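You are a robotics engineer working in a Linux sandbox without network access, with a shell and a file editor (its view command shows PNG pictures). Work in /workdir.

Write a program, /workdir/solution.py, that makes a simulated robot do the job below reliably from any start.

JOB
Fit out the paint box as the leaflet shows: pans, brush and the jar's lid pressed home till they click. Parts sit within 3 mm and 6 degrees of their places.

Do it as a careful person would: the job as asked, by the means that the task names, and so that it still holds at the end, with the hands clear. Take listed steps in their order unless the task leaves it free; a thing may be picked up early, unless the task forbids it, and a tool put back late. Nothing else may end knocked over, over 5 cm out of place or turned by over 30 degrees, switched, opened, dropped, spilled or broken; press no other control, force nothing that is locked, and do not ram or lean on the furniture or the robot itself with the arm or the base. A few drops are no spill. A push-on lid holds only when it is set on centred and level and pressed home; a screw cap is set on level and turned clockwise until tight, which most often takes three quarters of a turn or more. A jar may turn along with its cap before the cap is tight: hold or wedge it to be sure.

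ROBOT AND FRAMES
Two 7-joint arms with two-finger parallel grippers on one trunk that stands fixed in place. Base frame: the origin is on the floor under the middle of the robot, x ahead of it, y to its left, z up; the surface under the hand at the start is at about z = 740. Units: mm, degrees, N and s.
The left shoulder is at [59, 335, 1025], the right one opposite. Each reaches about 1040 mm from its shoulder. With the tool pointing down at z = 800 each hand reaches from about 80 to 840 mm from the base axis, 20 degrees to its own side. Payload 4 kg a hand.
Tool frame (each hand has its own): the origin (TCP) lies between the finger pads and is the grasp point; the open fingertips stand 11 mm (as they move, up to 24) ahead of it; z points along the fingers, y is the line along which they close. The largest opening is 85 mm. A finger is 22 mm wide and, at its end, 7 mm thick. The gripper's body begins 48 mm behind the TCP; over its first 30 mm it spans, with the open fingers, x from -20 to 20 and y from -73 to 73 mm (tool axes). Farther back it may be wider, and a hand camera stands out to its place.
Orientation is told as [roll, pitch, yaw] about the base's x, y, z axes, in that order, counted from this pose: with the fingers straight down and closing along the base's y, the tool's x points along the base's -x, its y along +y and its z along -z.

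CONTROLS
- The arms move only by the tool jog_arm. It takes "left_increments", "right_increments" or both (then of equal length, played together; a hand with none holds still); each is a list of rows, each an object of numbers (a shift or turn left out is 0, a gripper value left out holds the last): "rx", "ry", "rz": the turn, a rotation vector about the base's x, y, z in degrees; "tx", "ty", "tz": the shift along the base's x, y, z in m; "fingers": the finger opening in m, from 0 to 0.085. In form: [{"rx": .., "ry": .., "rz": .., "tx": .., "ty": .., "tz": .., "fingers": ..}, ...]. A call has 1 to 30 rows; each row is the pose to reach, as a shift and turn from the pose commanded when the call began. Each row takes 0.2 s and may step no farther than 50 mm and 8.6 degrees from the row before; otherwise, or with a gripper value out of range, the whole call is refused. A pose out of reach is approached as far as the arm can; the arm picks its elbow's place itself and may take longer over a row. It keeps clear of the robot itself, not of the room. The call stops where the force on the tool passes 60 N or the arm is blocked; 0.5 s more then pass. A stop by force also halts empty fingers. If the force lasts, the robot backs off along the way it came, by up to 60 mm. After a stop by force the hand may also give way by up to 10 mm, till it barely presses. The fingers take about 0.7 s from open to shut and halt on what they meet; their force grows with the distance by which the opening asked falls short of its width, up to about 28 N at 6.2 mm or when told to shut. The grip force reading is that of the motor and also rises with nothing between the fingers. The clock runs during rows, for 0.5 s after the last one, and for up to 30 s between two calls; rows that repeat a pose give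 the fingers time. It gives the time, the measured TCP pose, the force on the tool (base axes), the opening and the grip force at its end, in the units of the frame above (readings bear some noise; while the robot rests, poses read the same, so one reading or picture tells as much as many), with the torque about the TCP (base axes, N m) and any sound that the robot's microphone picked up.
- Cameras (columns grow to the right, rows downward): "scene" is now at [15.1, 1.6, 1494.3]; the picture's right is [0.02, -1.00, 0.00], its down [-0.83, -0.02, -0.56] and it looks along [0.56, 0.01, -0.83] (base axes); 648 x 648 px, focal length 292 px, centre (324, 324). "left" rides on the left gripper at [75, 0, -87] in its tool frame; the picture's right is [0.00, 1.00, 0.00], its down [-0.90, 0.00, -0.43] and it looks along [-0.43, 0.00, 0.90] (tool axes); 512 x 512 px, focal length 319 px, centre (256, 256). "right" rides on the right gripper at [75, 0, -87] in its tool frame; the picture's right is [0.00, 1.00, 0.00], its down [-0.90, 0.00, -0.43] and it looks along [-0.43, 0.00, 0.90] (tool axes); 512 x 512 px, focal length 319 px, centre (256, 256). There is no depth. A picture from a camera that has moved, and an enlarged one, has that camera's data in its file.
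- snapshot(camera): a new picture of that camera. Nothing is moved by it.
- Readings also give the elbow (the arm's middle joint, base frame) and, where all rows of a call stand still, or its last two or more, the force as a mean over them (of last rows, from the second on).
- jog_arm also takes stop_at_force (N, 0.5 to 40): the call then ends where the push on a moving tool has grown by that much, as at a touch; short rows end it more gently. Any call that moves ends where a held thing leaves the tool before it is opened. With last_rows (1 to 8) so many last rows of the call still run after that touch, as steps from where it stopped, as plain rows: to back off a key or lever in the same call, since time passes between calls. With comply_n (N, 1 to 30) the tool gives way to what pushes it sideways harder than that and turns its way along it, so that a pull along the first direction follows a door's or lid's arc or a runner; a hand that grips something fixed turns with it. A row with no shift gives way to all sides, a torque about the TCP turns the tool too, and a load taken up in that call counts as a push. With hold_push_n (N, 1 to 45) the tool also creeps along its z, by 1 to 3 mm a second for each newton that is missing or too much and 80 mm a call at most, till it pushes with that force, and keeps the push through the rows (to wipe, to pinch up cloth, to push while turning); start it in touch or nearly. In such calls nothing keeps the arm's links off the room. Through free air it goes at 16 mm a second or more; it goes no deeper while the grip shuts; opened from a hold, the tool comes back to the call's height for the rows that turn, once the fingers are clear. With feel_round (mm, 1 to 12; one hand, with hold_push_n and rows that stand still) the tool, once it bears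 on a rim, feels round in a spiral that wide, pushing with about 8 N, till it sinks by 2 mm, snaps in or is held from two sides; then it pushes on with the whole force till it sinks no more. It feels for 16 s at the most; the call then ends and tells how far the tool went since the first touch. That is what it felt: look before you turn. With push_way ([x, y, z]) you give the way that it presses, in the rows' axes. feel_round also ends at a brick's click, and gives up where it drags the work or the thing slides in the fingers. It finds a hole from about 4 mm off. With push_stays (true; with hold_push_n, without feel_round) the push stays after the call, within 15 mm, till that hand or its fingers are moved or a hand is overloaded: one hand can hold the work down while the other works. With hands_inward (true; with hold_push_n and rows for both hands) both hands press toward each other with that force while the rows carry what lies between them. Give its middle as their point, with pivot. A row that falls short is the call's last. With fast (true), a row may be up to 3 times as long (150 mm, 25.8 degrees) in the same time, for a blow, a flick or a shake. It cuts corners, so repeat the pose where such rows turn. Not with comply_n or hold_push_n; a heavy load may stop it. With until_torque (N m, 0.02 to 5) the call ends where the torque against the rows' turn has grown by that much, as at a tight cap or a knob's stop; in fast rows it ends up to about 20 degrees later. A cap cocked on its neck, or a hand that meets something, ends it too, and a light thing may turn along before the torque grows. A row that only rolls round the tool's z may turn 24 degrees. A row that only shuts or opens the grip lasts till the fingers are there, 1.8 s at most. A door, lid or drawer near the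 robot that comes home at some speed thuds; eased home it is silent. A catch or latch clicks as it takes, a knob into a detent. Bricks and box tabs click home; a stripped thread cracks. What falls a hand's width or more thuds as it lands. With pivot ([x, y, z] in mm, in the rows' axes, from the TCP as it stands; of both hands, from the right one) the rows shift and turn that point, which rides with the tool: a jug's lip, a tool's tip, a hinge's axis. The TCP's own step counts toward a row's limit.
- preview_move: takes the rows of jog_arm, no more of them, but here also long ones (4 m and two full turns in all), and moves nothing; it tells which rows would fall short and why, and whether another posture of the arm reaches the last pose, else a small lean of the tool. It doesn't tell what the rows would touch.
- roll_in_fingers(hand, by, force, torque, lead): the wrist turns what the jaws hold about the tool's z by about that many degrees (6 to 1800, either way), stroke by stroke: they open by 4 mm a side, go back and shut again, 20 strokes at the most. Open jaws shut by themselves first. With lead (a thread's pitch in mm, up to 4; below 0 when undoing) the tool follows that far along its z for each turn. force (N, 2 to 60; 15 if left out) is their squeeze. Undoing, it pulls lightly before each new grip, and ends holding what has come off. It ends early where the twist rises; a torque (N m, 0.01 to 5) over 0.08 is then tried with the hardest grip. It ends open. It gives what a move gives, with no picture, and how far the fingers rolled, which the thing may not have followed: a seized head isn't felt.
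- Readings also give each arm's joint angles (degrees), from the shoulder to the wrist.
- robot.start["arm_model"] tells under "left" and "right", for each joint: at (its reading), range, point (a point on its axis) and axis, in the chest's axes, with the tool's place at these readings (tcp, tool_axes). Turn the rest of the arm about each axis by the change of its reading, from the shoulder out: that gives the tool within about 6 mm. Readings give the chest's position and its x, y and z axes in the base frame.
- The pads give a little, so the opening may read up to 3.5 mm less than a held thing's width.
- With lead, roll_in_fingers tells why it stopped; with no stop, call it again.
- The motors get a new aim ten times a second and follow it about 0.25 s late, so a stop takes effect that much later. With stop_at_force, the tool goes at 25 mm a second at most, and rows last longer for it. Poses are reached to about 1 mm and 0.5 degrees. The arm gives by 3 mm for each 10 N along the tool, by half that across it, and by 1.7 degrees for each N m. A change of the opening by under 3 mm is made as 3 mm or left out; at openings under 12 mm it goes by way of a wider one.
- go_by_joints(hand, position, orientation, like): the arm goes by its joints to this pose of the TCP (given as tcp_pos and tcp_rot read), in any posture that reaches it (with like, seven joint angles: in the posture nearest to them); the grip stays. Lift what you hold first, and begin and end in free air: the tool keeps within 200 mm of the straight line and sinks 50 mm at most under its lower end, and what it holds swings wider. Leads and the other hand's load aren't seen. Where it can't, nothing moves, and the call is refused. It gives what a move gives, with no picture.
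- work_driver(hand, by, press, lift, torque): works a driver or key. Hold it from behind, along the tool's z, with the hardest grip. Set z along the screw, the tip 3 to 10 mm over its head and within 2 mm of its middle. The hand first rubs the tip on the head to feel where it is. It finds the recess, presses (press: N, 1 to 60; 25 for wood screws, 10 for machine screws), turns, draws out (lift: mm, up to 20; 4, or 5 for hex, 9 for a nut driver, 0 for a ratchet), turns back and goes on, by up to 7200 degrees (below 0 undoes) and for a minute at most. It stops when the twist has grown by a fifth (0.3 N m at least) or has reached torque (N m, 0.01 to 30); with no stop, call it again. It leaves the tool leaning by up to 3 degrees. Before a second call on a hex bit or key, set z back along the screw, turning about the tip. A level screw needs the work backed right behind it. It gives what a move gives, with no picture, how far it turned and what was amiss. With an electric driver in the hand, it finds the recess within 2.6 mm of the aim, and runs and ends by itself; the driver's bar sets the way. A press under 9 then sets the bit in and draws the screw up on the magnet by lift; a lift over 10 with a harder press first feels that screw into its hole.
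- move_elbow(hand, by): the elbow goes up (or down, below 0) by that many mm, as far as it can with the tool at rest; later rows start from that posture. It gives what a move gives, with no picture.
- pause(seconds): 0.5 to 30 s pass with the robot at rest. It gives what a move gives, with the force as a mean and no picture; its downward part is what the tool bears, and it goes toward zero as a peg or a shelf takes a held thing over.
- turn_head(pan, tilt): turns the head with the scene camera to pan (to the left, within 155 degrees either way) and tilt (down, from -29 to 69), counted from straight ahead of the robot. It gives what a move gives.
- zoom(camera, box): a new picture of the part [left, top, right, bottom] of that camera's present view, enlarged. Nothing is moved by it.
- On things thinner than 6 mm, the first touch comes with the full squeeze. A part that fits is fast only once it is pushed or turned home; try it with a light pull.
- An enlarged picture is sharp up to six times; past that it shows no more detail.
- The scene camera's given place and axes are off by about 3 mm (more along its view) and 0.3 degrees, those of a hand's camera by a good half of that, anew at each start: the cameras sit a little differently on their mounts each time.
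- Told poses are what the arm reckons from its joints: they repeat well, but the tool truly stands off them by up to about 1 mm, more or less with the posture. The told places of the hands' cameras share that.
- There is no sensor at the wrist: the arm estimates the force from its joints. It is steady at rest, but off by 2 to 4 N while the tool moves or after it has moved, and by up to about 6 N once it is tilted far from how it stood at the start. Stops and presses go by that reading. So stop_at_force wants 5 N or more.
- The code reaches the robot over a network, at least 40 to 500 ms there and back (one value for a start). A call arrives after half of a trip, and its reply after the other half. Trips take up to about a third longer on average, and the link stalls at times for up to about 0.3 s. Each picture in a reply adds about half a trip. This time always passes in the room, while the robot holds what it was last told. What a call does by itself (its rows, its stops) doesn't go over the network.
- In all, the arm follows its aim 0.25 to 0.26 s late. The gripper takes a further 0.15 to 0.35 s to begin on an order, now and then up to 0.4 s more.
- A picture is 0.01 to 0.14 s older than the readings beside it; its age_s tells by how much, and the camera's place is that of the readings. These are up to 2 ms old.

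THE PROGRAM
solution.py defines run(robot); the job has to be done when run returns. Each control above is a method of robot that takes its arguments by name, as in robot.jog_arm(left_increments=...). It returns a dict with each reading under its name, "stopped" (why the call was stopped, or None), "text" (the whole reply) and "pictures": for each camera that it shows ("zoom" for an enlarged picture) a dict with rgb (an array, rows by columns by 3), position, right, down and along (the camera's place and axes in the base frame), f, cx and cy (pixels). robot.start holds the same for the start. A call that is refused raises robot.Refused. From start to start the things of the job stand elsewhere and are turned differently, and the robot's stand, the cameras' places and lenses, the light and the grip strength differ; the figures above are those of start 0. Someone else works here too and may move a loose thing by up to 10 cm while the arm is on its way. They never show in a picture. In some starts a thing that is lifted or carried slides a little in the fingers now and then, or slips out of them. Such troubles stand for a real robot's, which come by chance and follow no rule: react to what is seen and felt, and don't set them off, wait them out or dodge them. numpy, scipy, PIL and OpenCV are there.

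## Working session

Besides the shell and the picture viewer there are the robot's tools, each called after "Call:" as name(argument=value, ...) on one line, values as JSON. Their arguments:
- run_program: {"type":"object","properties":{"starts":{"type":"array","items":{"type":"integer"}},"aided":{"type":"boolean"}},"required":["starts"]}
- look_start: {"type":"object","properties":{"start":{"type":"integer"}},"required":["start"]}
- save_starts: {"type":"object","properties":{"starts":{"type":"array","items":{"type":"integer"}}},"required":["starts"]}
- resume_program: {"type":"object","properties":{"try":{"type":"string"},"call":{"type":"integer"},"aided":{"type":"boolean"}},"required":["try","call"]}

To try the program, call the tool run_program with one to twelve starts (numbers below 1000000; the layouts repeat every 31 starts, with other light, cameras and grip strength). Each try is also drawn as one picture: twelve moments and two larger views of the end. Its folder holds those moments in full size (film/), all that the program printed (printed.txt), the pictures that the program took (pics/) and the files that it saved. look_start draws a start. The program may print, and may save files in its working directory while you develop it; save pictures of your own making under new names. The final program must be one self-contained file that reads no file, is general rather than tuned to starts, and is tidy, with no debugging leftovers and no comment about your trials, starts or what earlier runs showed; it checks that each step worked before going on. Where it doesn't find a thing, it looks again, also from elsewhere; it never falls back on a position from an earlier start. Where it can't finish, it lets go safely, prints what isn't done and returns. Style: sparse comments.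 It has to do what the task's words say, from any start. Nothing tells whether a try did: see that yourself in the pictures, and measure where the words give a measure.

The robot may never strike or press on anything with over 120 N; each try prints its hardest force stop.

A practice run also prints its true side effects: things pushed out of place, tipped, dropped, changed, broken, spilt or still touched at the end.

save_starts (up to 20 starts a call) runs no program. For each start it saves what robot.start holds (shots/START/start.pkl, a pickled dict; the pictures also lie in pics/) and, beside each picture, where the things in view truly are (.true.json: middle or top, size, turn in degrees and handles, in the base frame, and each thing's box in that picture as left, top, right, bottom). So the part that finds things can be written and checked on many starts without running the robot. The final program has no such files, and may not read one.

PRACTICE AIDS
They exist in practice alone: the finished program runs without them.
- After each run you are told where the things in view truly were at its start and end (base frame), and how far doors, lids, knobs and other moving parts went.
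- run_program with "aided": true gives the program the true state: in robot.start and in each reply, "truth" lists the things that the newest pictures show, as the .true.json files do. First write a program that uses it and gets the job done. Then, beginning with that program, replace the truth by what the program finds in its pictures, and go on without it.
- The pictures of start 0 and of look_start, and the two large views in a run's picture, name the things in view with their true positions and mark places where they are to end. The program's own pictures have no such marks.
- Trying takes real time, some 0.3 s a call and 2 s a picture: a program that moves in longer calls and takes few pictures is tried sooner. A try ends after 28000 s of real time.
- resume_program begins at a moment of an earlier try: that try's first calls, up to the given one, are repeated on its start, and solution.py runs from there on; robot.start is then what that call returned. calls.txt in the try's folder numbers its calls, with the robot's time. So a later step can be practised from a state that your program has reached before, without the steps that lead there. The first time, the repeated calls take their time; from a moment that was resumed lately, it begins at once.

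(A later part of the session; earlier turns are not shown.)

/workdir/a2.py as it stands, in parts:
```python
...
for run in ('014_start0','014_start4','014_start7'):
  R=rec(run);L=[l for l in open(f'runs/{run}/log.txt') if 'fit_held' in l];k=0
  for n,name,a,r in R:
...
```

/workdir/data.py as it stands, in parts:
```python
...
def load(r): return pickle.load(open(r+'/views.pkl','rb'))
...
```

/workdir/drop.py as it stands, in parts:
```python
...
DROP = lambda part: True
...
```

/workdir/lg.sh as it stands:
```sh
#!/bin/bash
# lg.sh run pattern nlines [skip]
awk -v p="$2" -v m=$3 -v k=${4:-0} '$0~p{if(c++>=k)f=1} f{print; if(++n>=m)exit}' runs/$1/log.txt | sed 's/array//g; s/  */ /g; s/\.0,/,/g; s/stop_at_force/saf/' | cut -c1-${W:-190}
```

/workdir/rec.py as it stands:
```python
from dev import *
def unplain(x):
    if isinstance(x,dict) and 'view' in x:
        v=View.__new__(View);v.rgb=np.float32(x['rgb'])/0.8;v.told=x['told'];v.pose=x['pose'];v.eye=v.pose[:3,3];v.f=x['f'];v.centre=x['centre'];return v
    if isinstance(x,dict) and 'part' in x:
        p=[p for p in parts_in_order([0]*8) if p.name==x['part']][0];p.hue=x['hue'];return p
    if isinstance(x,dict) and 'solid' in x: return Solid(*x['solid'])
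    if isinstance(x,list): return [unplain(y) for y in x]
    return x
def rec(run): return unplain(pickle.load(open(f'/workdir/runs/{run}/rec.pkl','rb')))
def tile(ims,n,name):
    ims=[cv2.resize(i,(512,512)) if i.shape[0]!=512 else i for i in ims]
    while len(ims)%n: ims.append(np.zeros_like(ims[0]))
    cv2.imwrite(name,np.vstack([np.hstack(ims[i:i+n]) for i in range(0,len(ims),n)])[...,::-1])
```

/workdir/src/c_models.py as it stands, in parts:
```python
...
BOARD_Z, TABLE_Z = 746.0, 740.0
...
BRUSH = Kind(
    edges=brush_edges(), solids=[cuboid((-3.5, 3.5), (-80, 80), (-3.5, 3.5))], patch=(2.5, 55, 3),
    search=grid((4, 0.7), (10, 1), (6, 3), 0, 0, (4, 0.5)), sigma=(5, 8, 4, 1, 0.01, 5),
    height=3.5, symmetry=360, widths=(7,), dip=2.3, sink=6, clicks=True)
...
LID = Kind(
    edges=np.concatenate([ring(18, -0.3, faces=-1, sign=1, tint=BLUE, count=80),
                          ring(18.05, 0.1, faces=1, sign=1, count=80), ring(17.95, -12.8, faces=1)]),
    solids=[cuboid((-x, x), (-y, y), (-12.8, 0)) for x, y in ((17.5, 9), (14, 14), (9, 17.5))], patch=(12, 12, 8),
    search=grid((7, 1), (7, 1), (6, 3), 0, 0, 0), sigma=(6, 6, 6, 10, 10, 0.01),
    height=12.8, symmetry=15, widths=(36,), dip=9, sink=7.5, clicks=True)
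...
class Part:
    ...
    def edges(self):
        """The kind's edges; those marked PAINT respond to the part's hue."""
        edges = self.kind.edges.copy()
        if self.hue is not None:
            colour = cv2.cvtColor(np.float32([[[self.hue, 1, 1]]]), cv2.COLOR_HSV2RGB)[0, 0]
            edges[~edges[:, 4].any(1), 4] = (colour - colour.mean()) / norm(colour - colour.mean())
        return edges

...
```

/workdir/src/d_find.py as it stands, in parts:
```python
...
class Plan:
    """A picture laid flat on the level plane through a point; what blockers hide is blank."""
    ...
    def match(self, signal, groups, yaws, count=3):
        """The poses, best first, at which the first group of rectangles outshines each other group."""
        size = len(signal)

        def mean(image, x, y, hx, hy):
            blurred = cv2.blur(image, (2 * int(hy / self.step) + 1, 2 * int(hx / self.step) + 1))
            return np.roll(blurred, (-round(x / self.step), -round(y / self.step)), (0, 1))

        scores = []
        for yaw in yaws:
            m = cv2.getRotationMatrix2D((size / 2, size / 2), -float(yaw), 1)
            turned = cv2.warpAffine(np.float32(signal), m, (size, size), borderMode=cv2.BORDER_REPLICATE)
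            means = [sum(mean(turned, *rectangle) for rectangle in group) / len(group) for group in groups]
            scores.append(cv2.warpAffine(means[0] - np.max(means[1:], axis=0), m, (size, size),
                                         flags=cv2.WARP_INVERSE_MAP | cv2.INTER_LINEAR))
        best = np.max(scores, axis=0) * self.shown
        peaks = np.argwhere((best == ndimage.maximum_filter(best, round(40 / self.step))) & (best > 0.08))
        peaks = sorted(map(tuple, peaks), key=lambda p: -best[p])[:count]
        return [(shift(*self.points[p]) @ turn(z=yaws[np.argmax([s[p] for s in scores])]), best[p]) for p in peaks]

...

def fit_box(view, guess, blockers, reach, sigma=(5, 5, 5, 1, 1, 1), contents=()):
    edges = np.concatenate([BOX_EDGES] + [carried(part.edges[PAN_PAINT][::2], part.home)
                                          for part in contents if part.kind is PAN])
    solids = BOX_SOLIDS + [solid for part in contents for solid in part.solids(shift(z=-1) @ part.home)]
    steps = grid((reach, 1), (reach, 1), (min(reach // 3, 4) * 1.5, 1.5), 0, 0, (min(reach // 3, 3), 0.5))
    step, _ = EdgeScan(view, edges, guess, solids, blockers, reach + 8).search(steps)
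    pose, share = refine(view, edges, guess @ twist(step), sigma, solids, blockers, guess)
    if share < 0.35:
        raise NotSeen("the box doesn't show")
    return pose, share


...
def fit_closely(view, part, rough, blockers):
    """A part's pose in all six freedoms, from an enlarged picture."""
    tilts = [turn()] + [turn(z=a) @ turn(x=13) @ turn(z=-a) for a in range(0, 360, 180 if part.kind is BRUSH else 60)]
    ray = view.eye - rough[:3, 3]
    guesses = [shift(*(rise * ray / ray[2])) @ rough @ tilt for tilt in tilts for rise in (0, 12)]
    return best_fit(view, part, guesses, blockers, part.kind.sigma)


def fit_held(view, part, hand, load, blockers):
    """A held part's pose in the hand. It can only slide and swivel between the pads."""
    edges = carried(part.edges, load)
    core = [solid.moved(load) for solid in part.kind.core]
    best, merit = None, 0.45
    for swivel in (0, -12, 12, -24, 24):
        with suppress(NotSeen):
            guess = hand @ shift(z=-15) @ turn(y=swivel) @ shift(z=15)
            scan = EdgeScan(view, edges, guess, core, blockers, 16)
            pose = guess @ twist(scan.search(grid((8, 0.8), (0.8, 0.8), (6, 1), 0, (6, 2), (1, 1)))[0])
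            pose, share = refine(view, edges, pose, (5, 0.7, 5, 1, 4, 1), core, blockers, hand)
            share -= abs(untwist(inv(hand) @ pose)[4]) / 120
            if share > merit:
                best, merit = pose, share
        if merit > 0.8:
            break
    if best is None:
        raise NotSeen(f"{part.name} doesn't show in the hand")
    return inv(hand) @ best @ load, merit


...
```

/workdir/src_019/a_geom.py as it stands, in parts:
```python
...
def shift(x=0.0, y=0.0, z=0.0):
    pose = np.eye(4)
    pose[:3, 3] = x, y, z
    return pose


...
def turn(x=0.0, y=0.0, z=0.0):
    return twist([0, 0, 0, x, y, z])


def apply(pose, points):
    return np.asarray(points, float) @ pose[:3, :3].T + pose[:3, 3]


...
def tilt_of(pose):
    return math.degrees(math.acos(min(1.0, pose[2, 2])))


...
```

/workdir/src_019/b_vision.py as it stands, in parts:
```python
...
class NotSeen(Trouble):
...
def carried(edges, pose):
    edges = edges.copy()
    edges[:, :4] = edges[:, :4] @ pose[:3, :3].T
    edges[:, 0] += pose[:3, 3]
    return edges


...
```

```bash
cd /workdir; cat > dr.sh <<'E'
#!/bin/bash
for r in "$@"; do echo == $r; awk '/^DROP/{printf "\n%s | ", $0; f=1} f==1&&/fit_closely/{printf "%s", $0; f=2} f==2&&/  plan/{printf " | %s", $0; f=0}' runs/$r/log.txt | sed 's/  */ /g; s/\.0,/,/g; s/fit_closely [a-z]* [0-9a-z]*//; s/\[ /[/g; s/tcp \[[^]]*\]//; s/DROP //' | sed -E 's/([0-9]\.[0-9])[0-9]/\1/g' | cut -c1-175; done
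E
chmod +x dr.sh; ./dr.sh 020_start1 020_start3 020_start12 020_start22
```

```text
== 020_start1

pan 1 [59.9 96.6 41.9] |  [699.6 60.1 769.4 -0.0 -0.9 25.5] q0.9 truth [699, 61, 763.0] y-64.0 t2 err [0.7 -0.7 -0.5] 0.2s | plan left lean 0.0  w45 op61 yaw 116 spot None 0.0
pan 2 [50.5 103.0 42.0] |  [687.1 44.0 771.0 28.2 -3.5 16.0] q0.9 truth [687, 48, 765.0] y108.0 t29 err [0.0 -0.6 -0.1 ] 0.9s | plan left lean 20.0  w45 op61 yaw 105 spot None
pan 3 [-87.1 48.8 42.0] |  [552.2 13.4 759.7 -0.0 0.1 78.8] q0.9 truth [552, 15, 753.0] y-11.0 t0 err [0.2 -1.5 -0.2] 0.2s | plan left lean 0.0  w45 op51 yaw 169 spot None 0.1
pan 4 [46.4 40.3 41.9] |  [689.9 -3.4 778.1 0.1 0.0 4.7] q1.0 truth [690, -3, 771.0] y95.0 t0 err [-0.0 -0.4 0.1] 0.3s | plan right lean 8.0  w45 op61 yaw -85 spot None 0.0s
pan 5 [36.5 123.9 43.6] |  [679.3 81.8 777.6 0.1 0.3 45.9] q0.8 truth [679, 82, 771.0] y-44.0 t0 err [0.2 -0.1 -0.3] 0.2s | plan left lean 8.0  w45 op61 yaw 136 spot None 0.0s
pan 6 [-24.8 28.9 42.0] |  [638.0 -38.1 769.0 -0.2 -0.9 -4.6] q0.8 truth [638, -37, 762.0] y-95.0 t0 err [0.1 -1.1 0.0] 0.1s | plan right lean 4.0  w45 op61 yaw -95 spot None 
pan 7 [55.2 56.1 42.4] |  [701.0 3.5 778.0 -0.2 -2.4 -4.4] q0.8 truth [701, 5, 771.0] y-94.0 t0 err [0.3 -1.5 0.0] 0.1s | plan right lean 4.0  w45 op61 yaw -94 spot None 0.0s
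pan 8 [28.2 -89.0 42.0] |  [674.0 -129.6 777.9 -0.0 0.2 6.0] q0.9 truth [674, -129, 771.0] y-84.0 t0 err [-0. -0.6 -0.1 ] 0.1s | plan right lean 0.0  w45 op61 yaw -84 spot Non
brush [-83.8 -127.0 33.8] | [560.3 -140.6 749.8 0.5 -0. -1.7] q0.8 truth [560, -141, 749.0] y-92.0 t45 err [0.3 0.3 0.8] 0.9s | plan None 2.3s
mixing dish [-15.4 61.6 44. ] |  [628.3 20.8 765.1 0.2 -0.3 -0.0] q0.8 truth [628, 21, 758.0] y-90.0 t0 err [0.3 -0.1 -0.8] 2.8s | plan right lean 0.0  w42 op58 yaw -78 spot N
jar [-25.7 -122.5 59.0] | [617.0 -130.9 782.0 -10.5 10.8 89.9] q0.7 truth [618, -133, 773.0] y0.0 t13 err [-0.9 0.1 0.7] 2.5s | plan right lean 0.0  w42 op58 yaw -180 spot Non
lid [-29.2 -127.9 66.4 ] | 
== 020_start3

pan 1 [42.1 114.8 42. ] |  [686.0 171.8 768.8 -9.9 19.6 163.4] q0.8 truth [686, 170, 762.0] y-106.0 t13 err [0.6 0.1 0.1 ] 2.0s | plan left lean 0.0  w45 op61 yaw 75 spot None
pan 2 [42.1 81.9 42. ] |  [689.2 143.2 765.7 0.5 -7.4 0.4] q0.9 truth [690, 142, 760.0] y-90.0 t7 err [0.1 1.3 -1.2 ] 0.1s | plan left lean 0.0  w45 op61 yaw 90 spot [515.8 -5
pan 3 [31.3 101.7 42.0] |  [677.6 149.7 777.9 -0.1 0.1 20.2] q0.9 truth [677, 149, 771.0] y110.0 t0 err [0.6 0.6 -0.0] 0.1s | plan left lean 0.0  w45 op61 yaw 110 spot None 0.
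pan 4 [59.8 146.0 43.8] |  [684.2 210.0 764.5 0.2 -52.8 -171.9] q0.9 truth [684, 206, 759.0] y-90.0 t35 err [0.3 0.1 -0.2] 0.4s | plan left lean 0.0  w45 op61 yaw 90 spot None
pan 5 [37.4 43.0 42.0] |  [679.4 116.3 777.6 -0.2 -0.1 24.4] q0.9 truth [679, 116, 771.0] y-66.0 t0 err [0.5 0.2 -0.3] 0.1s | plan left lean 0.0  w45 op61 yaw 114 spot None 0.
pan 6 [-16.4 -39.7 42.0] |  [637.1 16.0 766.3 -1.8 -6.1 27.5] q0.9 truth [637, 16, 760.0] y-63.0 t6 err [0.9 -0. -0.6] 0.1s | plan right lean 8.0  w45 op51 yaw -62 spot None 0
pan 7 [57.2 6.6 42.1 ] |  [700.3 74.3 778.0 -0.4 -0.0 35.2] q0.9 truth [700, 74, 771.0] y-55.0 t0 err [0.3 0.3 0.0] 0.1s | plan left lean 4.0  w45 op61 yaw 125 spot None 0.0s
pan 8 [-78.9 91.9 42.2] |  [564.0 143.7 766.6 -0.4 -24.1 2.1] q0.9 truth [567, 144, 761.0] y-88.0 t24 err [-0.0 -0.2 -0.7 ] 0.2s | plan right lean 0.0  w45 op61 yaw -88 spot N
brush [-78.4 -94.1 34.3] | [561.8 -12.1 768.9 13.0 -0.6 -2.1 ] q0.1 truth [500, -11, 749.0] y-90.0 t165 err [61.8 -1.1 19.9] 1.0s | plan left lean 0.0  w7 op23 yaw 90 spot [51
mixing dish [-2.2 29.5 61.3] |  [628.0 107.4 768.6 -2.7 0.0 -0.2] q0.6 truth [627, 107, 761.0] y90.0 t3 err [1.0 0.0 -0.3] 2.1s | plan left lean 0.0  w48 op64 yaw 90 spot [383
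jar [-12.8 -123.1 58.9] | [631.3 -65.8 786.0 7.8 -5.5 69.1] q0.9 truth [631, -63, 778.0] y-21.0 t9 err [0.3 -1.5 -0.3] 0.1s | plan right lean 0.0  w42 op58 yaw -111 spot None 
lid [-25.5 -94.3 72.8] | [621.5 -29.5 773.8 -10.0 0.5 -0.0] q0.4 truth [617, -35, 788.0] y-155.0 t0 err [4.5 4.3 -20.5 ] 2.3s | plan None 34.0s
== 020_start12

pan 1 [42.1 114.8 42. ] |  [685.1 76.2 765.1 0.4 0.6 1.2] q0.9 truth [685, 76, 758.0] y-89.0 t0 err [0.0 0.3 0.1] 0.1s | plan left lean 0.0  w45 op61 yaw 91 spot None 0.0s
pan 2 [64.0 103.5 41.8] |  [718.1 68.6 772.7 13.2 39.5 36.4] q0.8 truth [713, 69, 768.0] y-60.0 t42 err [0.5 -0.4 -0.5] 0.4s | plan None 1.0s
pan 3 [47.6 146.2 68.8] |  [722.9 87.4 767.5 27.1 34.1 72.5 ] q0.8 truth [719, 87, 763.0] y-19.0 t41 err [-0.6 0.5 -0.7] 1.9s | plan None 0.7s
pan 4 [42.0 16.4 58.8] |  [687.7 -29.4 769.1 -2.6 1.3 154.8] q0.9 truth [688, -30, 762.0] y65.0 t2 err [-0.0 0.3 0.1] 0.1s | plan right lean 0.0  w45 op61 yaw -115 spot None 0
pan 5 [28.3 51.4 42.0] |  [679.4 8.2 771.0 -28.3 5.1 13.0] q0.8 truth [679, 4, 765.0] y106.0 t29 err [0.1 0.8 -0.1] 0.2s | plan left lean 12.0  w45 op61 yaw 104 spot None 0.1s
pan 6 [42.1 -49.2 42. ] |  [661.5 -91. 769.2 -1.7 -0.1 17.1] q0.8 truth [661, -92, 762.0] y-73.0 t0 err [0.6 0.8 0.2] 0.1s | plan right lean 0.0  w45 op51 yaw -73 spot None 0.
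pan 7 [80.0 108.3 50.0] |  [736.5 68.5 776.7 22.2 24.0 70.2] q0.8 truth [733, 68, 771.0] y161.0 t28 err [0.0 0.9 -0.2] 0.4s | plan left lean 32.0  w45 op61 yaw 164 spot [514.3
pan 8 [-13.3 0.4 42.0] | [537.3 -299.6 757.5 -0.6 0.0 0.1] q0.9 truth [537, -300, 758.0] y-90.0 t15 err [0.3 0.4 -0.4] 0.1s | plan right lean 0.0  w7 op23 yaw -90 spot None 0.
brush [-83.6 -127.4 33.9] | [523.9 -148.4 749.4 1.1 -0.1 -10.5] q0.9 truth [523, -150, 749.0] y-101.0 t45 err [0.9 1.5 0.4] 0.2s | plan left lean 0.0  w7 op23 yaw 79 spot None
mixing dish [-15.5 61.6 44. ] | [628.0 -255.2 774.0 0.0 0.0 100.1] q0.9 truth [628, -255, 765.0] y-80.0 t0 err [0.0 -0.2 0.5] 0.2s | plan right lean 0.0  w42 op58 yaw -80 spot
jar [-25.5 -94.3 60. ] | [617.3 -137.9 781.4 10.9 -11.0 89.7] q0.8 truth [617, -135, 774.0] y-90.0 t14 err [0.3 -0.9 -0.7] 1.8s | plan right lean 0.0  w42 op58 yaw -90 spot No
lid [-13.0 -143.6 66.8] | [623.4 -210.8 758.8 -0.4 0.1 45. ] q0.9 truth [624, -211, 752.0] y-172.0 t180 err [-0.5 0.0 0.4] 0.2s | plan right lean 0.0  w36 op52 yaw -120 spot N
== 020_start22

pan 1 [61.3 139.0 42.1] |  [697.2 39.7 770.6 -0.4 -0.2 12.3] q0.9 truth [697, 41, 763.0] y-78.0 t0 err [0.2 -1.3 0.6] 0.2s | plan left lean 0.0  w45 op61 yaw 102 spot None 0.0
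pan 2 [65.7 77.0 42.5] |  [724.2 -3.1 767.6 -0.2 24.4 -0.8] q0.9 truth [722, -3, 761.0] y89.0 t23 err [-0.6 -0.1 0.2] 0.5s | plan left lean 32.0  w28 op44 yaw 179 spot [513.9 
pan 3 [-17.6 123.9 41.9] |  [633.8 14.2 766.9 -0.7 -7.3 12.5] q0.8 truth [635, 15, 760.0] y102.0 t7 err [-0.2 -0.7 -0.0] 0.4s | plan right lean 0.0  w45 op61 yaw -77 spot None
pan 4 [42.1 16.4 42. ] |  [685.3 -74.5 765.6 -0.2 0.1 0.8] q1.0 truth [685, -73, 758.0] y-89.0 t0 err [0.3 -1.5 0.6] 0.2s | plan right lean 0.0  w45 op61 yaw -89 spot None 0.0
pan 5 [20.7 48.5 42.2 ] |  [648.3 -39.1 772.2 -0.2 -28.4 2.0] q0.8 truth [652, -38, 766.0] y92.0 t27 err [-0.3 -1.0 0.1] 0.1s | plan right lean 4.0  w45 op51 yaw -87 spot None
pan 6 [-64.1 69.0 42.0] |  [594.7 -50.8 769.0 0.0 2.1 7.2 ] q0.9 truth [594, -50, 762.0] y97.0 t2 err [0.5 -0.9 0.0] 0.1s | plan right lean 0.0  w45 op61 yaw -83 spot None 0.0
pan 7 [-42.9 28.4 42.0] |  [609.1 -74.9 770.4 12.2 17.4 158.3] q0.8 truth [608, -76, 763.0] y-110.0 t14 err [-0.1 -0.2 0.7 ] 0.1s | plan right lean 0.0  w45 op61 yaw -110 spot
pan 8 [-70.2 9.3 42.0] |  [552.1 -75.4 764.9 -16.9 -5.9 137.9] q0.9 truth [554, -74, 759.0] y49.0 t14 err [-0.1 -1.5 -0.8] 0.1s | plan right lean 0.0  w45 op61 yaw -131 spot N
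brush [-56. 38.0 35.7 ] | [587.3 -52.1 756.7 -0.4 -0.0 0.2] q0.8 truth [587, -51, 757.0] y-90.0 t15 err [0.3 -1.1 -0.2] 0.1s | plan left lean 4.0  w7 op13 yaw 90 spot [514.1 -
mixing dish [-9.5 -60.4 44.1 ] | [757.4 -126.4 773.9 -0.4 -0.0 88.1] q0.9 truth [758, -126, 765.0] y-2.0 t0 err [-0.4 -0.4 0.4] 0.2s | plan right lean 8.0  w42 op58 yaw -182 s
jar [40.0 -66.9 58.1] | [684.1 -156.9 792.2 -0.2 -0.0 46.1] q0.9 truth [685, -155, 784.0] y46.0 t0 err [-0.7 -2.0 -0.2] 0.4s | plan right lean 0.0  w42 op58 yaw -134 spot None
lid [-20.9 -108.9 71.0] | [618.6 -188.3 767.2 -15.3 5.5 43.4] q0.8 truth [619, -189, 761.0] y119.0 t16 err [-0.2 -1.1 0.1 ] 1.0s | plan right lean 0.0  w36 op52 yaw -91 spot N
```

```bash
cd /workdir; W=175 ./lg.sh 020_start3 'DROP brush' 46; echo; W=175 ./lg.sh 020_start22 'DROP brush' 50
```

```text
DROP brush [-78.49 -94.17 34.37]
 #266 t541 r n8 [570.5, -1.9, 802.5] [0, -0.2, -89.6] F [0.5, 1, -0.6] op 20.9 
 insert !! test drop
recover []
 #267 t543 r n2 [571.2, -2.3, 847.7] [0.1, -0.2, -89.5] F [0.5, 1.4, -0.9] op 20.9 
approach ['brush']
 #268 t544 r n2 [570.4, -1.3, 908.6] [0, -0.3, -89.6] F [1.6, -0.9, -0.2] op 20.9 
 #269 snapshot {'camera': 'right'} 
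 find_part brush [556.8 -12.31 754.74 0.12 0. -4.02] s0.32 1.4s
 plan left lean 0.0 tcp [ -0. -24. 22.4] w7 op13 yaw 86 spot [515.57 -0.68 0.3 ] 1.1s
 #270 t552 r n15 [419.8, -499.6, 950.3] [0.1, 0.1, -90.3] F [1, 2, -1.6] op 84.8 
 #271 t556 l n17 [555.1, -36, 821.9] [0.2, -0.4, 86.2] F [-1.9, -1.7, -0.5] op 13.1 
 #272 zoom {'camera': 'left', 'box': [107, 113, 405, 411]} 
 fit_closely brush [561.85 -12.15 768.96 13.09 -0.67 -2.1 ] q0.16 truth [500, -11, 749.0] y-90.0 t165 err [61.85 -1.15 19.96] 1.0s
 find_part brush [ 502.45 -10.97 754.73 0. 0.05 -179.63] s0.26 1.3s
 fit_closely brush [ 501.36 -10.5 751.33 -0. 0.1 -179.6 ] q0.70 truth [500, -11, 749.0] y-90.0 t165 err [1.36 0.5 2.33] 0.5s
 plan left lean 0.0 tcp [ 0. 0. 22.4] w7 op23 yaw 90 spot [514.4 219.32 -44.7 ] 0.5s
 #273 t561 l n2 [501, -10.9, 819.5] [-0.3, 0.2, 90.3] F [-0.1, -0.9, -1.5] op 23.2 
 #274 zoom {'camera': 'left', 'box': [88, 53, 423, 388]} 
 fit_closely brush [ 500.67 -10.24 745.99 0. -0.12 -179.5 ] q0.59 truth [500, -11, 749.0] y-90.0 t165 err [ 0.67 0.76 -3.01] 0.7s
 find_part brush [500.81 -10.64 753.59 -1.79 0. 0.74] s0.37 1.0s
 fit_closely brush [500.76 -10.21 750.99 -0.41 0.01 0.74] q0.79 truth [500, -11, 749.0] y-90.0 t165 err [0.76 0.79 1.99] 0.7s
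 plan left lean 0.0 tcp [ 0. 0. 22.4] w7 op23 yaw 91 spot None 0.0s
take ['brush', '']
 #275 t565 l n1 [501.1, -9.3, 807.7] [0.2, 0.3, 90.8] F [-0.2, -1.3, -0.7] op 23.2 
 #276 t567 l n9 {'saf': 10} [501.2, -10.1, 773.2] [0.2, 0.3, 90.8] F [0.9, -1.2, 0.7] op 23.2 
 #277 t569 l n1 [502, -11.4, 776.4] [-0.3, 0.7, 90.8] F [1.2, -1.4, 4.2] op 0.0 
 #278 t570 l n1 [502, -11.4, 776.5] [-0.4, 0.7, 90.8] F [0.7, -1.2, -0.2] op 22.9 
 take !! brush isn't between the fingers as it should be
recover []
 #279 t572 l n2 [500.3, -9.5, 818.3] [-0.3, 0.6, 90.7] F [0.7, -1.3, -1.6] op 22.9 
approach ['brush']
 #280 t573 l n2 [501, -10.1, 881.6] [0.4, 0, 90.7] F [0.7, -0.1, -2.0] op 22.9 
 #281 snapshot {'camera': 'left'} 
 find_part brush [507.89 -10.56 754.01 -1.34 -0. 0.67] s0.39 0.5s
 plan left lean 0.0 tcp [ 0. 0. 22.4] w7 op23 yaw 91 spot None 0.0s
 #282 t575 l n2 [508.3, -9.3, 821.2] [-0.1, 1.3, 90.7] F [1.5, -1.2, -2.7] op 22.9 
 #283 zoom {'camera': 'left', 'box': [89, 51, 426, 388]} 
 fit_closely brush [508.07 -9.98 750.21 0.13 0.01 0.79] q0.90 truth [507, -11, 749.0] y-89.0 t75 err [1.07 1.02 1.21] 0.1s
 plan left lean 0.0 tcp [ 0. 0. 22.4] w7 op23 yaw 91 spot None 0.0s
take ['brush', '']
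 #284 t577 l n1 [507, -10.2, 807.1] [-0.1, -0.3, 90.7] F [0, -1.3, -2.0] op 22.9 
 #285 t579 l n9 {'saf': 10} [508.3, -9.6, 772.7] [-0.1, 0.1, 90.7] F [-0.8, -0.9, 0.9] op 22.9 
 #286 t580 l n1 [509.3, -10.8, 776.6] [-0.3, 0.2, 90.7] F [-1.9, -0.7, 5.1] op 0.0 
 #287 t582 l n1 [509.4, -10.7, 776.6] [-0.3, 0.2, 90.7] F [-1, -1.1, -0.9] op 22.9 
 take !! brush isn't between the fingers as it should be

DROP brush [-56. 38.01 35.7 ]
 #309 t592 r n11 [586.3, -52.9, 804.3] [0.1, -0.1, -89.8] F [-0.3, -1.5, 2.0] op 20.9 
 insert !! test drop
recover []
 #310 t593 r n2 [586.6, -53.3, 849.7] [-0.1, 0, -89.8] F [-0.8, -0.5, 1.1] op 20.9 
approach ['brush']
 #311 t594 r n2 [585.7, -52.6, 911.4] [-0.2, 0, -89.8] F [0.7, -0.2, 1.7] op 20.9 
 #312 snapshot {'camera': 'right'} 
 find_part brush [587.11 -52.55 755.54 -0.48 -0.02 0.09] s0.26 1.7s
 plan None 4.6s
 #313 t602 r n3 [587.4, -52, 830.4] [0.2, -0.1, -89.8] F [-0.2, -0.8, 0.2] op 84.7 
 #314 zoom {'camera': 'right', 'box': [84, 51, 419, 386]} 
 fit_closely brush [587.34 -52.11 756.77 -0.47 -0.02 0.23] q0.86 truth [587, -51, 757.0] y-90.0 t15 err [ 0.34 -1.11 -0.23] 0.1s
 plan left lean 4.0 tcp [ -0. -51.22 24.14] w7 op13 yaw 90 spot [514.16 -0.57 0.25] 3.6s
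 #315 t609 r n15 [419.7, -501.2, 950.5] [0, 0.1, -90.2] F [-0.5, 0.2, 1.1] op 84.7 
 #316 t614 l n19 [587.9, -99.6, 826.2] [-0.1, 4.3, 90.3] F [-0.5, 1.8, -0.4] op 12.8 
 #317 zoom {'camera': 'left', 'box': [116, 172, 395, 451]} 
 fit_closely brush [587.01 -49.74 754.59 -0.64 -0.02 0.03] q0.80 truth [587, -51, 757.0] y-90.0 t15 err [ 0.01 1.26 -2.41] 0.7s
 plan None 3.7s
drag ['left', 'brush']
 #318 t619 l n2 [587.2, -49.7, 803.5] [0.2, 0.5, 89.8] F [-0.3, 1.3, -1.0] op 0.0 
 #319 t623 l n22 {'saf': 5} [587.5, -50.1, 784.5] [0.2, -0.1, 89.8] F [0, 1.5, 0.2] op 0.0 the force on the tool ch 
 #320 t625 l n5 {'hold_push_n': 6, 'push_way': [0, 0, -1]} [567.7, -49.8, 779.9] [-0.5, -0.1, 90.4] F [2.2, 1.5, 2.0] op 0.0 ['heard: snap']
 #321 t626 l n2 [566.4, -49.6, 823.1] [-0.3, -0.1, 90.3] F [0, 0.6, -1.2] op 0.0 
 #322 t628 l n1 [566.4, -49.7, 822.9] [-0.3, -0.2, 90.3] F [-0.1, 0.8, -1.3] op 60.5 
approach ['brush']
 #323 t629 l n2 [575.4, -50.7, 883.7] [0.2, -0.2, 89.8] F [0.6, 0.9, 0.6] op 60.5 
 #324 snapshot {'camera': 'left'} 
 find_part brush [586.32 -50.59 755.58 0.99 -0.04 0.07] s0.30 1.5s
 plan None 3.8s
 #325 t636 l n2 [586, -50.3, 831.9] [0.2, 0.3, 89.7] F [0.1, 0.9, -1.0] op 85.1 
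 #326 zoom {'camera': 'left', 'box': [85, 47, 418, 380]} 
 fit_closely brush [586.13 -50.41 756.4 1.4 -0.04 0.18] q0.77 truth [586, -51, 758.0] y-90.0 t15 err [ 0.13 0.59 -1.6 ] 0.7s
 plan None 3.9s
drag ['left', 'brush']
 #327 t643 l n1 [585.6, -50.5, 803.8] [-0.1, -0.1, 90.2] F [0, 0.8, -1.0] op 1.1 
 #328 t647 l n21 {'saf': 5} [586.4, -50.8, 785.0] [-0.1, -0.1, 90.2] F [0.1, 1.6, 0.0] op 0.0 the force on the tool ch 
 #329 t648 l n5 {'hold_push_n': 6, 'push_way': [0, 0, -1]} [567.3, -50.4, 779.7] [-0.3, -0.1, 90.2] F [2, 1.4, 1.9] op 0.0 
 #330 t650 l n2 [566, -50.1, 823.2] [-0.2, -0.1, 90.2] F [-1.1, 1.5, -1.8] op 0.0 
 #331 t651 l n1 [565.8, -50.4, 822.9] [-0.1, -0.1, 90.2] F [-1.2, 1.2, -1.7] op 60.1 
approach ['brush']
 #332 t653 l n2 [574.6, -50.3, 886.1] [0.1, 0.1, 90.2] F [-0.5, 0.9, -0.3] op 60.1 
 #333 snapshot {'camera': 'left'} 
 find_part brush [585.95 -50.26 755.48 0.9 -0.03 0.12] s0.29 1.5s
 plan None 3.8s
 #334 t659 l n2 [586.2, -50.5, 830.6] [0.1, 0, 90.2] F [0.1, 0.8, -0.5] op 84.7 
 #335 zoom {'camera': 'left', 'box': [88, 47, 422, 381]} 
 fit_closely brush [585.54 -50.36 756.03 1.46 -0.03 0.18] q0.73 truth [586, -51, 758.0] y-90.0 t15 err [-0.46 0.64 -1.97] 0.6s
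 plan None 4.8s
drag ['left', 'brush']
```

```bash
cd /workdir; export OMP_NUM_THREADS=1 OPENBLAS_NUM_THREADS=1; ls -la runs/020_start12/rec.pkl; python3 - <<'E'
from rec import *
import pickle
keep=[];ims=[]
for run in ('020_start1','020_start3','020_start12','020_start22'):
    raw=pickle.load(open(f'runs/{run}/rec.pkl','rb'))
    drops={}
    import re
    n=0
    for l in open(f'runs/{run}/log.txt'):
        m=re.match(r'\s+#(\d+)',l)
        if m:n=int(m[1])
        if l.startswith('DROP'): drops[l[5:l.index('[')-1]]=n
    for name,n0 in drops.items():
        L=[x for x in raw if x[0]>n0 and x[1] in('find_part','fit_closely') and x[2][1]['part']==name and len(x[2][0]['rgb'])<600][:6]
        keep+= [(run,)+tuple(x) for x in L]
pickle.dump(keep,open('drops.pkl','wb'))
want=[('020_start12','pan 2'),('020_start12','pan 8'),('020_start12','mixing dish'),('020_start22','mixing dish'),('020_start1','lid'),('020_start12','lid')]
for w in want:
    x=[k for k in keep if k[0]==w[0] and k[3][1]['part']==w[1]][0]
    im=np.float32(x[3][0]['rgb']);ims.append(np.uint8((im/np.percentile(im,99.5)).clip(0,1)*255))
    print(w,x[1],[ (t['name'],t['centre'],t['yaw'],t['tilt']) for t in x[5] if t['tilt']>20 and 'brush' not in t['name']])
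tile(ims,3,'v/a.png')
E
```

```text
-rw-r--r-- 1 agent agent 230656303 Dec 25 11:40 runs/020_start12/rec.pkl
('020_start12', 'pan 2') 56 [('paint pan', [713.0, 69.0, 768.0], -60.0, 42)]Traceback (most recent call last):
  File "<stdin>", line 21, in <module>
KeyError: 'tilt'
```

View /workdir/v/a.png

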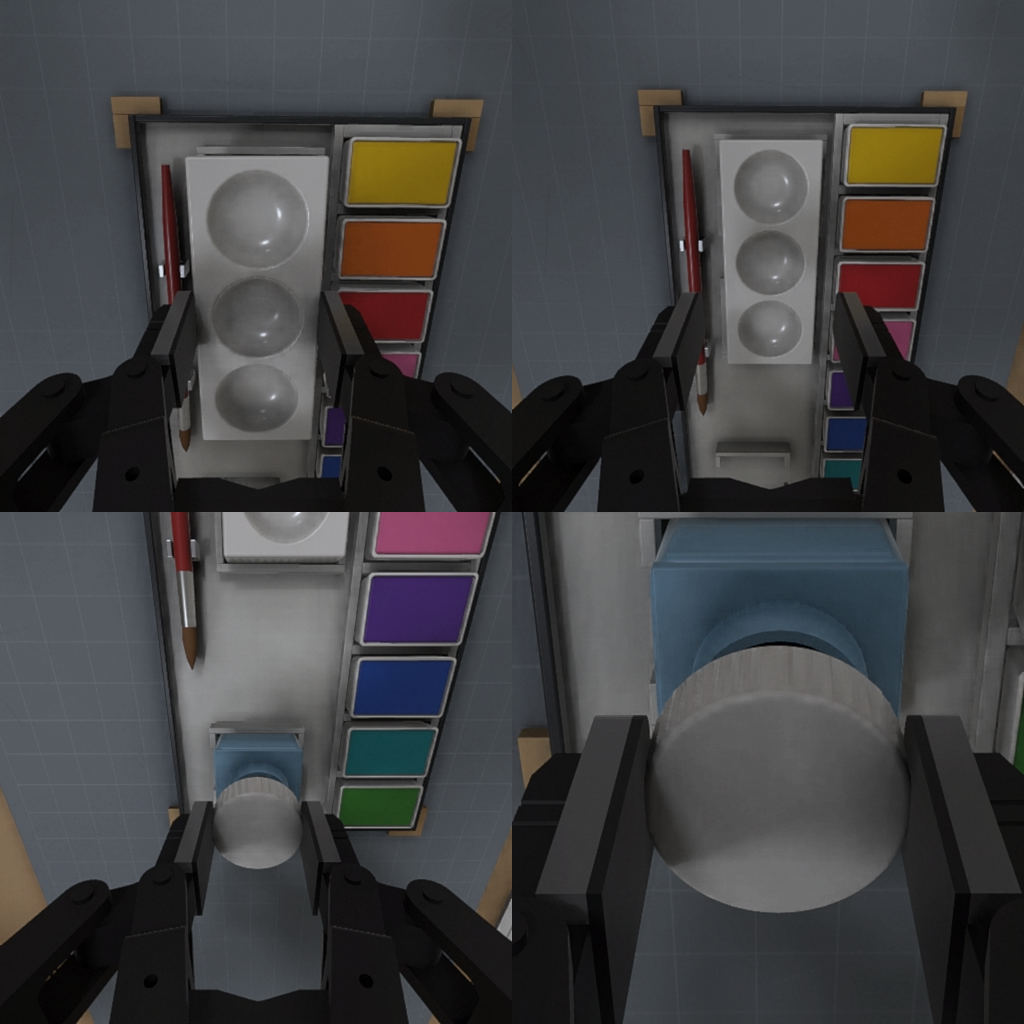

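```bash
cd /workdir; export OMP_NUM_THREADS=1 OPENBLAS_NUM_THREADS=1; df -h . | tail -1; python3 - <<'E'
from rec import *
keep=pickle.load(open('drops.pkl','rb'));ims=[]
want=[('020_start12','pan 2'),('020_start12','pan 8'),('020_start12','mixing dish'),('020_start22','mixing dish'),('020_start1','lid'),('020_start12','lid')]
for w in want:
    x=[k for k in keep if k[0]==w[0] and k[3][1]['part']==w[1]][0]
    im=np.float32(x[3][0]['rgb']);ims.append(np.uint8((im/np.percentile(im,99.5)).clip(0,1)*255))
    print(w,x[1],[ (t['name'],t['centre'],t['yaw'],t['tilt']) for t in x[5] if t.get('tilt',0)>12 and 'brush' not in t['name']])
tile(ims,3,'v/a.png')
E
```

```text
/dev/vda        252G  5.4G   76G   7% /
('020_start12', 'pan 2') 56 [('paint pan', [713.0, 69.0, 768.0], -60.0, 42)]
('020_start12', 'pan 8') 261 [('paint pan', [725.0, 72.0, 759.0], -10.0, 24), ('paint pan', [627.0, -71.0, 764.0], -93.0, 90)]
('020_start12', 'mixing dish') 442 [('mixing dish', [630.0, 20.0, 768.0], -80.0, 15), ('paint pan', [725.0, 72.0, 759.0], -10.0, 24), ('paint pan', [610.0, -27.0, 763.0], 132.0, 15)]
('020_start22', 'mixing dish') 370 []
('020_start1', 'lid') 375 [('jar lid', [613.0, -190.0, 758.0], 115.0, 160)]
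('020_start12', 'lid') 622 [('mixing dish', [629.0, 20.0, 768.0], -80.0, 15), ('paint pan', [725.0, 72.0, 759.0], -10.0, 24), ('paint pan', [610.0, -28.0, 763.0], 132.0, 15), ('jar lid', [624.0, -211.0, 752.0], -172.0, 180)]
```

View /workdir/v/a.png

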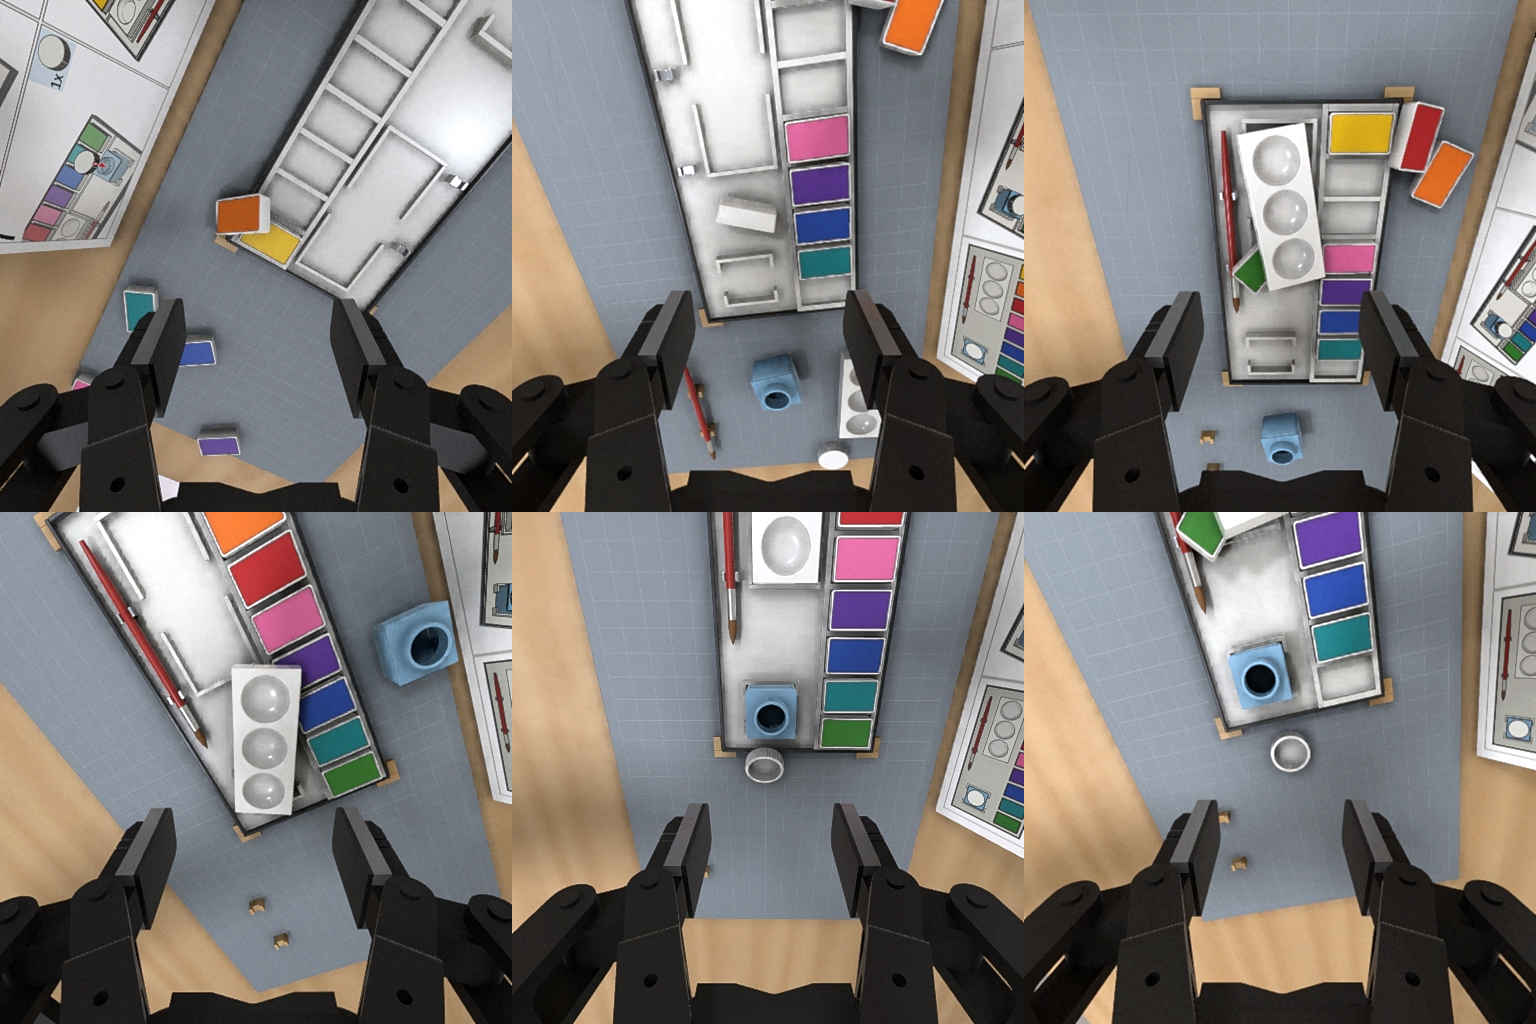

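```bash
cd /workdir; cat > ed.py <<'E'
def sub(f,a,b,n=1):
    s=open(f).read(); assert s.count(a)>=1,(f,a); 
    if n==1: assert s.count(a)==1,(f,a,s.count(a))
    open(f,'w').write(s.replace(a,b))
def between(f,a,b,new):
    s=open(f).read(); i=s.index(a); j=s.index(b,i) if b else len(s)
    open(f,'w').write(s[:i]+new+s[j:])
A,B,C,D,E_,F=['src/'+x+'.py' for x in 'a_geom b_vision c_models d_find e_arm f_job'.split()]
E
python3 - <<'E'
from ed import *
sub(D,'''        best = np.max(scores, axis=0) * self.shown
''','''        return self.peaks(scores, yaws, count)

    def peaks(self, scores, yaws, count):
        best = np.max(scores, axis=0) * self.shown
''')
sub(D,'''

def fit_box(''','''
    def outlines(self, edges, yaws):
        """The poses at which level edges run best along the picture's, however faint those are."""
        dx, dy = np.gradient(ndimage.gaussian_filter(np.log(self.rgb.mean(2) + 10), 0.6))
        # Squared, a direction and its opposite are the same number.
        runs = -(dx + 1j * dy) ** 2 / (dx ** 2 + dy ** 2 + 0.01 ** 2) * self.shown
        scores = []
        for yaw in yaws:
            points, along = carried(edges, turn(z=yaw))[:, :2, :2].transpose(1, 0, 2)
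            cells = np.round(points / self.step).astype(int)
            scores.append(sum((np.roll(runs, -cell, (0, 1)) * complex(a, -b) ** 2).real
                              for cell, (a, b) in zip(cells, along)) / len(edges))
        return self.peaks(scores, yaws, 2)


def fit_box(''')
sub(D,'''def fit_held(''','''def find_outline(view, part, middle, reach, blockers):
    """Where a part lies on or among things of its own colour."""
    kind, spots = part.kind, []
    top = kind.edges[abs(kind.edges[:, 0, 2]) < 1]
    yaws = np.arange(0, kind.symmetry, 15 if kind is LID else 4)
    for rise in (2, 10, 18, 34):
        plan = Plan(view, (*middle, BOARD_Z + kind.height + rise), reach, blockers, 1.5)
        spots += plan.outlines(top[::len(top) // 60], yaws)
    fits = [fit_closely(view, part, spot, blockers) for spot, _ in sorted(spots, key=lambda item: -item[1])[:3]]
    pose, share = max(fits, key=lambda fit: fit[1], default=(None, 0))
    if share < 0.6:
        raise NotSeen(f"{part.name} isn't seen")
    return pose


def fit_held(''')
sub(D,'''    tilts = [turn()] + [turn(z=a) @ turn(x=13) @ turn(z=-a) for a in range(0, 360, 180 if part.kind is BRUSH else 60)]
''','''    if part.kind is BRUSH:
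        tilts = [flip @ turn(x=pitch) for pitch in (0, 8, -8) for flip in (turn(), shift(y=40) @ turn(z=180))]
    else:
        tilts = [turn()] + [turn(z=a) @ turn(x=13) @ turn(z=-a) for a in range(0, 360, 60)]
''')
E
cat > t11.py <<'E'
from rec import *
import time
keep=pickle.load(open('drops.pkl','rb'))
for k in keep:
    if k[2]=='find_part' and k[3][1]['part'] in('mixing dish','lid'):
        view,part,mid,reach,bl=unplain(k[3]);bl=[b for b in bl if abs(b.high[1]-138)>1]
        T=[t for t in k[5] if t['name']=={'lid':'jar lid'}.get(part.name,part.name)]
        t0=time.time();out=[]
        o=Plan.outlines
        def w(s,*a):
            r=o(s,*a);out.extend((round(float(x[1]),2),x[0][:3,3].round().tolist()) for x in r);return r
        Plan.outlines=w
        f=fit_closely;sh=[]
        def g(*a): r=f(*a);sh.append(round(float(r[1]),2));return r
        import dev;dev.fit_closely=g
        try: p=find_outline(view,part,mid,min(reach,160),bl);r=(apply(p,[0,0,-part.kind.height/2]).round(),round(tilt_of(p)))
        except NotSeen: r=None
        Plan.outlines=o;dev.fit_closely=f
        print(k[0][4:],k[1],part.name,r,[(t['centre'],t['tilt']) for t in T],sh,[x[0] for x in sorted(out)[::-1][:3]],round(time.time()-t0,1))
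E
export OMP_NUM_THREADS=1 OPENBLAS_NUM_THREADS=1; python3 t11.py
```

```text
start1 329 mixing dish (array([628.,  21., 757.]), 0) [([628.0, 21.0, 758.0], 0)] [0.96, 0.96, 0.95] [0.98, 0.92, 0.86] 4.0
start1 331 mixing dish (array([628.,  22., 760.]), 3) [([628.0, 21.0, 758.0], 0)] [0.91, 0.93, 0.93] [0.98, 0.97, 0.92] 3.8
start1 336 mixing dish (array([628.,  21., 757.]), 0) [([628.0, 21.0, 758.0], 0)] [0.92, 0.92, 0.92] [0.97, 0.92, 0.8] 3.7
start1 375 lid (array([ 612., -189.,  761.]), 19) [([613.0, -190.0, 758.0], 160)] [0.94, 0.96, 0.49] [0.95, 0.92, 0.92] 2.5
start1 377 lid (array([ 614., -188.,  768.]), 13) [([613.0, -190.0, 758.0], 160)] [0.6, 0.5, 0.94] [0.97, 0.92, 0.91] 3.2
start1 382 lid None [([613.0, -190.0, 758.0], 160)] [0.45, 0.58, 0.5] [0.78, 0.77, 0.75] 4.5
start1 384 lid None [([613.0, -190.0, 758.0], 160)] [0.41, 0.42, 0.18] [0.37, 0.36, 0.35] 4.5
start1 386 lid None [([613.0, -190.0, 758.0], 160)] [0.34, 0.3, 0.32] [0.4, 0.39, 0.37] 4.5
start1 388 lid None [([613.0, -190.0, 758.0], 160)] [0.48, 0.45, 0.44] [0.94, 0.91, 0.84] 3.7
start3 330 mixing dish (array([628., 107., 761.]), 3) [([627.0, 107.0, 761.0], 3)] [0.95, 0.95, 0.95] [0.99, 0.96, 0.89] 3.8
start3 332 mixing dish (array([628., 107., 763.]), 6) [([627.0, 107.0, 761.0], 3)] [0.87, 0.89, 0.89] [0.98, 0.95, 0.87] 3.9
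start3 337 mixing dish (array([628., 107., 760.]), 3) [([627.0, 107.0, 761.0], 3)] [0.95, 0.95, 0.95] [0.98, 0.95, 0.81] 3.7
start3 339 mixing dish (array([628., 107., 761.]), 3) [([627.0, 107.0, 761.0], 3)] [0.96, 0.96, 0.96] [0.98, 0.97, 0.88] 3.9
start3 341 mixing dish (array([628., 108., 761.]), 3) [([627.0, 107.0, 761.0], 3)] [0.66, 0.93, 0.95] [0.8, 0.73, 0.69] 5.4
start3 409 lid (array([618., -35., 788.]), 1) [([617.0, -35.0, 788.0], 0)] [0.92, 0.49, 0.91] [0.99, 0.95, 0.94] 2.4
start3 411 lid (array([618., -36., 789.]), 9) [([617.0, -35.0, 788.0], 0)] [0.92, 0.88, 0.91] [0.96, 0.96, 0.96] 1.7
start3 416 lid (array([618., -36., 788.]), 1) [([617.0, -35.0, 788.0], 0)] [0.95, 0.94, 0.95] [0.96, 0.94, 0.75] 1.5
start3 418 lid (array([617., -36., 783.]), 1) [([617.0, -35.0, 788.0], 0)] [0.55, 0.58, 0.89] [0.94, 0.93, 0.92] 3.4
start3 421 lid None [([617.0, -35.0, 788.0], 0)] [0.43, 0.6, 0.43] [0.86, 0.79, 0.75] 4.5
start3 423 lid None [([617.0, -35.0, 788.0], 0)] [0.53, 0.53, 0.55] [0.39, 0.39, 0.39] 4.4
start12 442 mixing dish (array([629.,  21., 768.]), 14) [([630.0, 20.0, 768.0], 15)] [0.85, 0.85, 0.85] [0.91, 0.87, 0.76] 8.7
start12 444 mixing dish (array([630.,  21., 769.]), 5) [([630.0, 20.0, 768.0], 15)] [0.95, 0.95, 0.95] [0.95, 0.95, 0.88] 4.0
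start12 449 mixing dish (array([629.,  20., 770.]), 15) [([630.0, 20.0, 768.0], 15)] [0.47, 0.49, 0.87] [0.52, 0.52, 0.51] 7.7
start12 451 mixing dish None [([630.0, 20.0, 768.0], 15)] [0.46, 0.48, 0.48] [0.42, 0.4, 0.4] 8.6
start12 453 mixing dish None [([630.0, 20.0, 768.0], 15)] [0.33, 0.14, 0.3] [0.39, 0.36, 0.36] 8.3
start12 455 mixing dish (array([631.,  21., 769.]), 7) [([630.0, 20.0, 768.0], 15)] [0.92, 0.93, 0.91] [0.97, 0.95, 0.87] 3.6
start12 622 lid (array([ 624., -209.,  756.]), 1) [([624.0, -211.0, 752.0], 180)] [0.86, 0.89, 0.87] [0.98, 0.97, 0.97] 2.1
start12 624 lid (array([ 625., -208.,  760.]), 6) [([624.0, -211.0, 752.0], 180)] [0.97, 0.99, 0.99] [0.97, 0.97, 0.96] 1.5
start12 629 lid None [([624.0, -211.0, 752.0], 180)] [0.52, 0.44, 0.35] [0.73, 0.68, 0.63] 4.6
start12 631 lid None [([624.0, -211.0, 752.0], 180)] [0.42, 0.41, 0.36] [0.36, 0.34, 0.32] 4.4
start12 633 lid None [([624.0, -211.0, 752.0], 180)] [0.33, 0.14, 0.31] [0.41, 0.36, 0.36] 4.4
start12 635 lid None [([624.0, -211.0, 752.0], 180)] [0.41, 0.41, 0.43] [0.96, 0.95, 0.95] 4.6
start22 370 mixing dish (array([ 632., -146.,  770.]), 4) [([631.0, -145.0, 770.0], 4)] [0.99, 0.99, 0.98] [0.95, 0.93, 0.8] 3.9
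start22 372 mixing dish (array([ 631., -144.,  775.]), 8) [([631.0, -145.0, 770.0], 4)] [0.87, 0.89, 0.9] [0.96, 0.95, 0.83] 4.0
start22 377 mixing dish None [([631.0, -145.0, 770.0], 4)] [0.47, 0.49, 0.51] [0.43, 0.42, 0.4] 7.4
start22 379 mixing dish None [([631.0, -145.0, 770.0], 4)] [0.43, 0.41, 0.43] [0.41, 0.4, 0.38] 7.9
start22 381 mixing dish None [([631.0, -145.0, 770.0], 4)] [0.1, 0.27, 0.1] [0.34, 0.33, 0.33] 8.4
start22 383 mixing dish None [([631.0, -145.0, 770.0], 4)] [0.51, 0.54, 0.52] [0.58, 0.57, 0.56] 8.4
start22 630 lid None [([619.0, -189.0, 761.0], 16)] [0.44, 0.42, 0.53] [0.97, 0.97, 0.96] 4.5
start22 634 lid None [([619.0, -189.0, 761.0], 16)] [0.59, 0.6, 0.6] [0.75, 0.72, 0.63] 4.6
start22 637 lid None [([619.0, -189.0, 761.0], 16)] [0.37, 0.33, 0.38] [0.97, 0.97, 0.97] 4.1
start22 639 lid None [([619.0, -189.0, 761.0], 16)] [0.44, 0.4, 0.49] [0.98, 0.97, 0.97] 4.6
```

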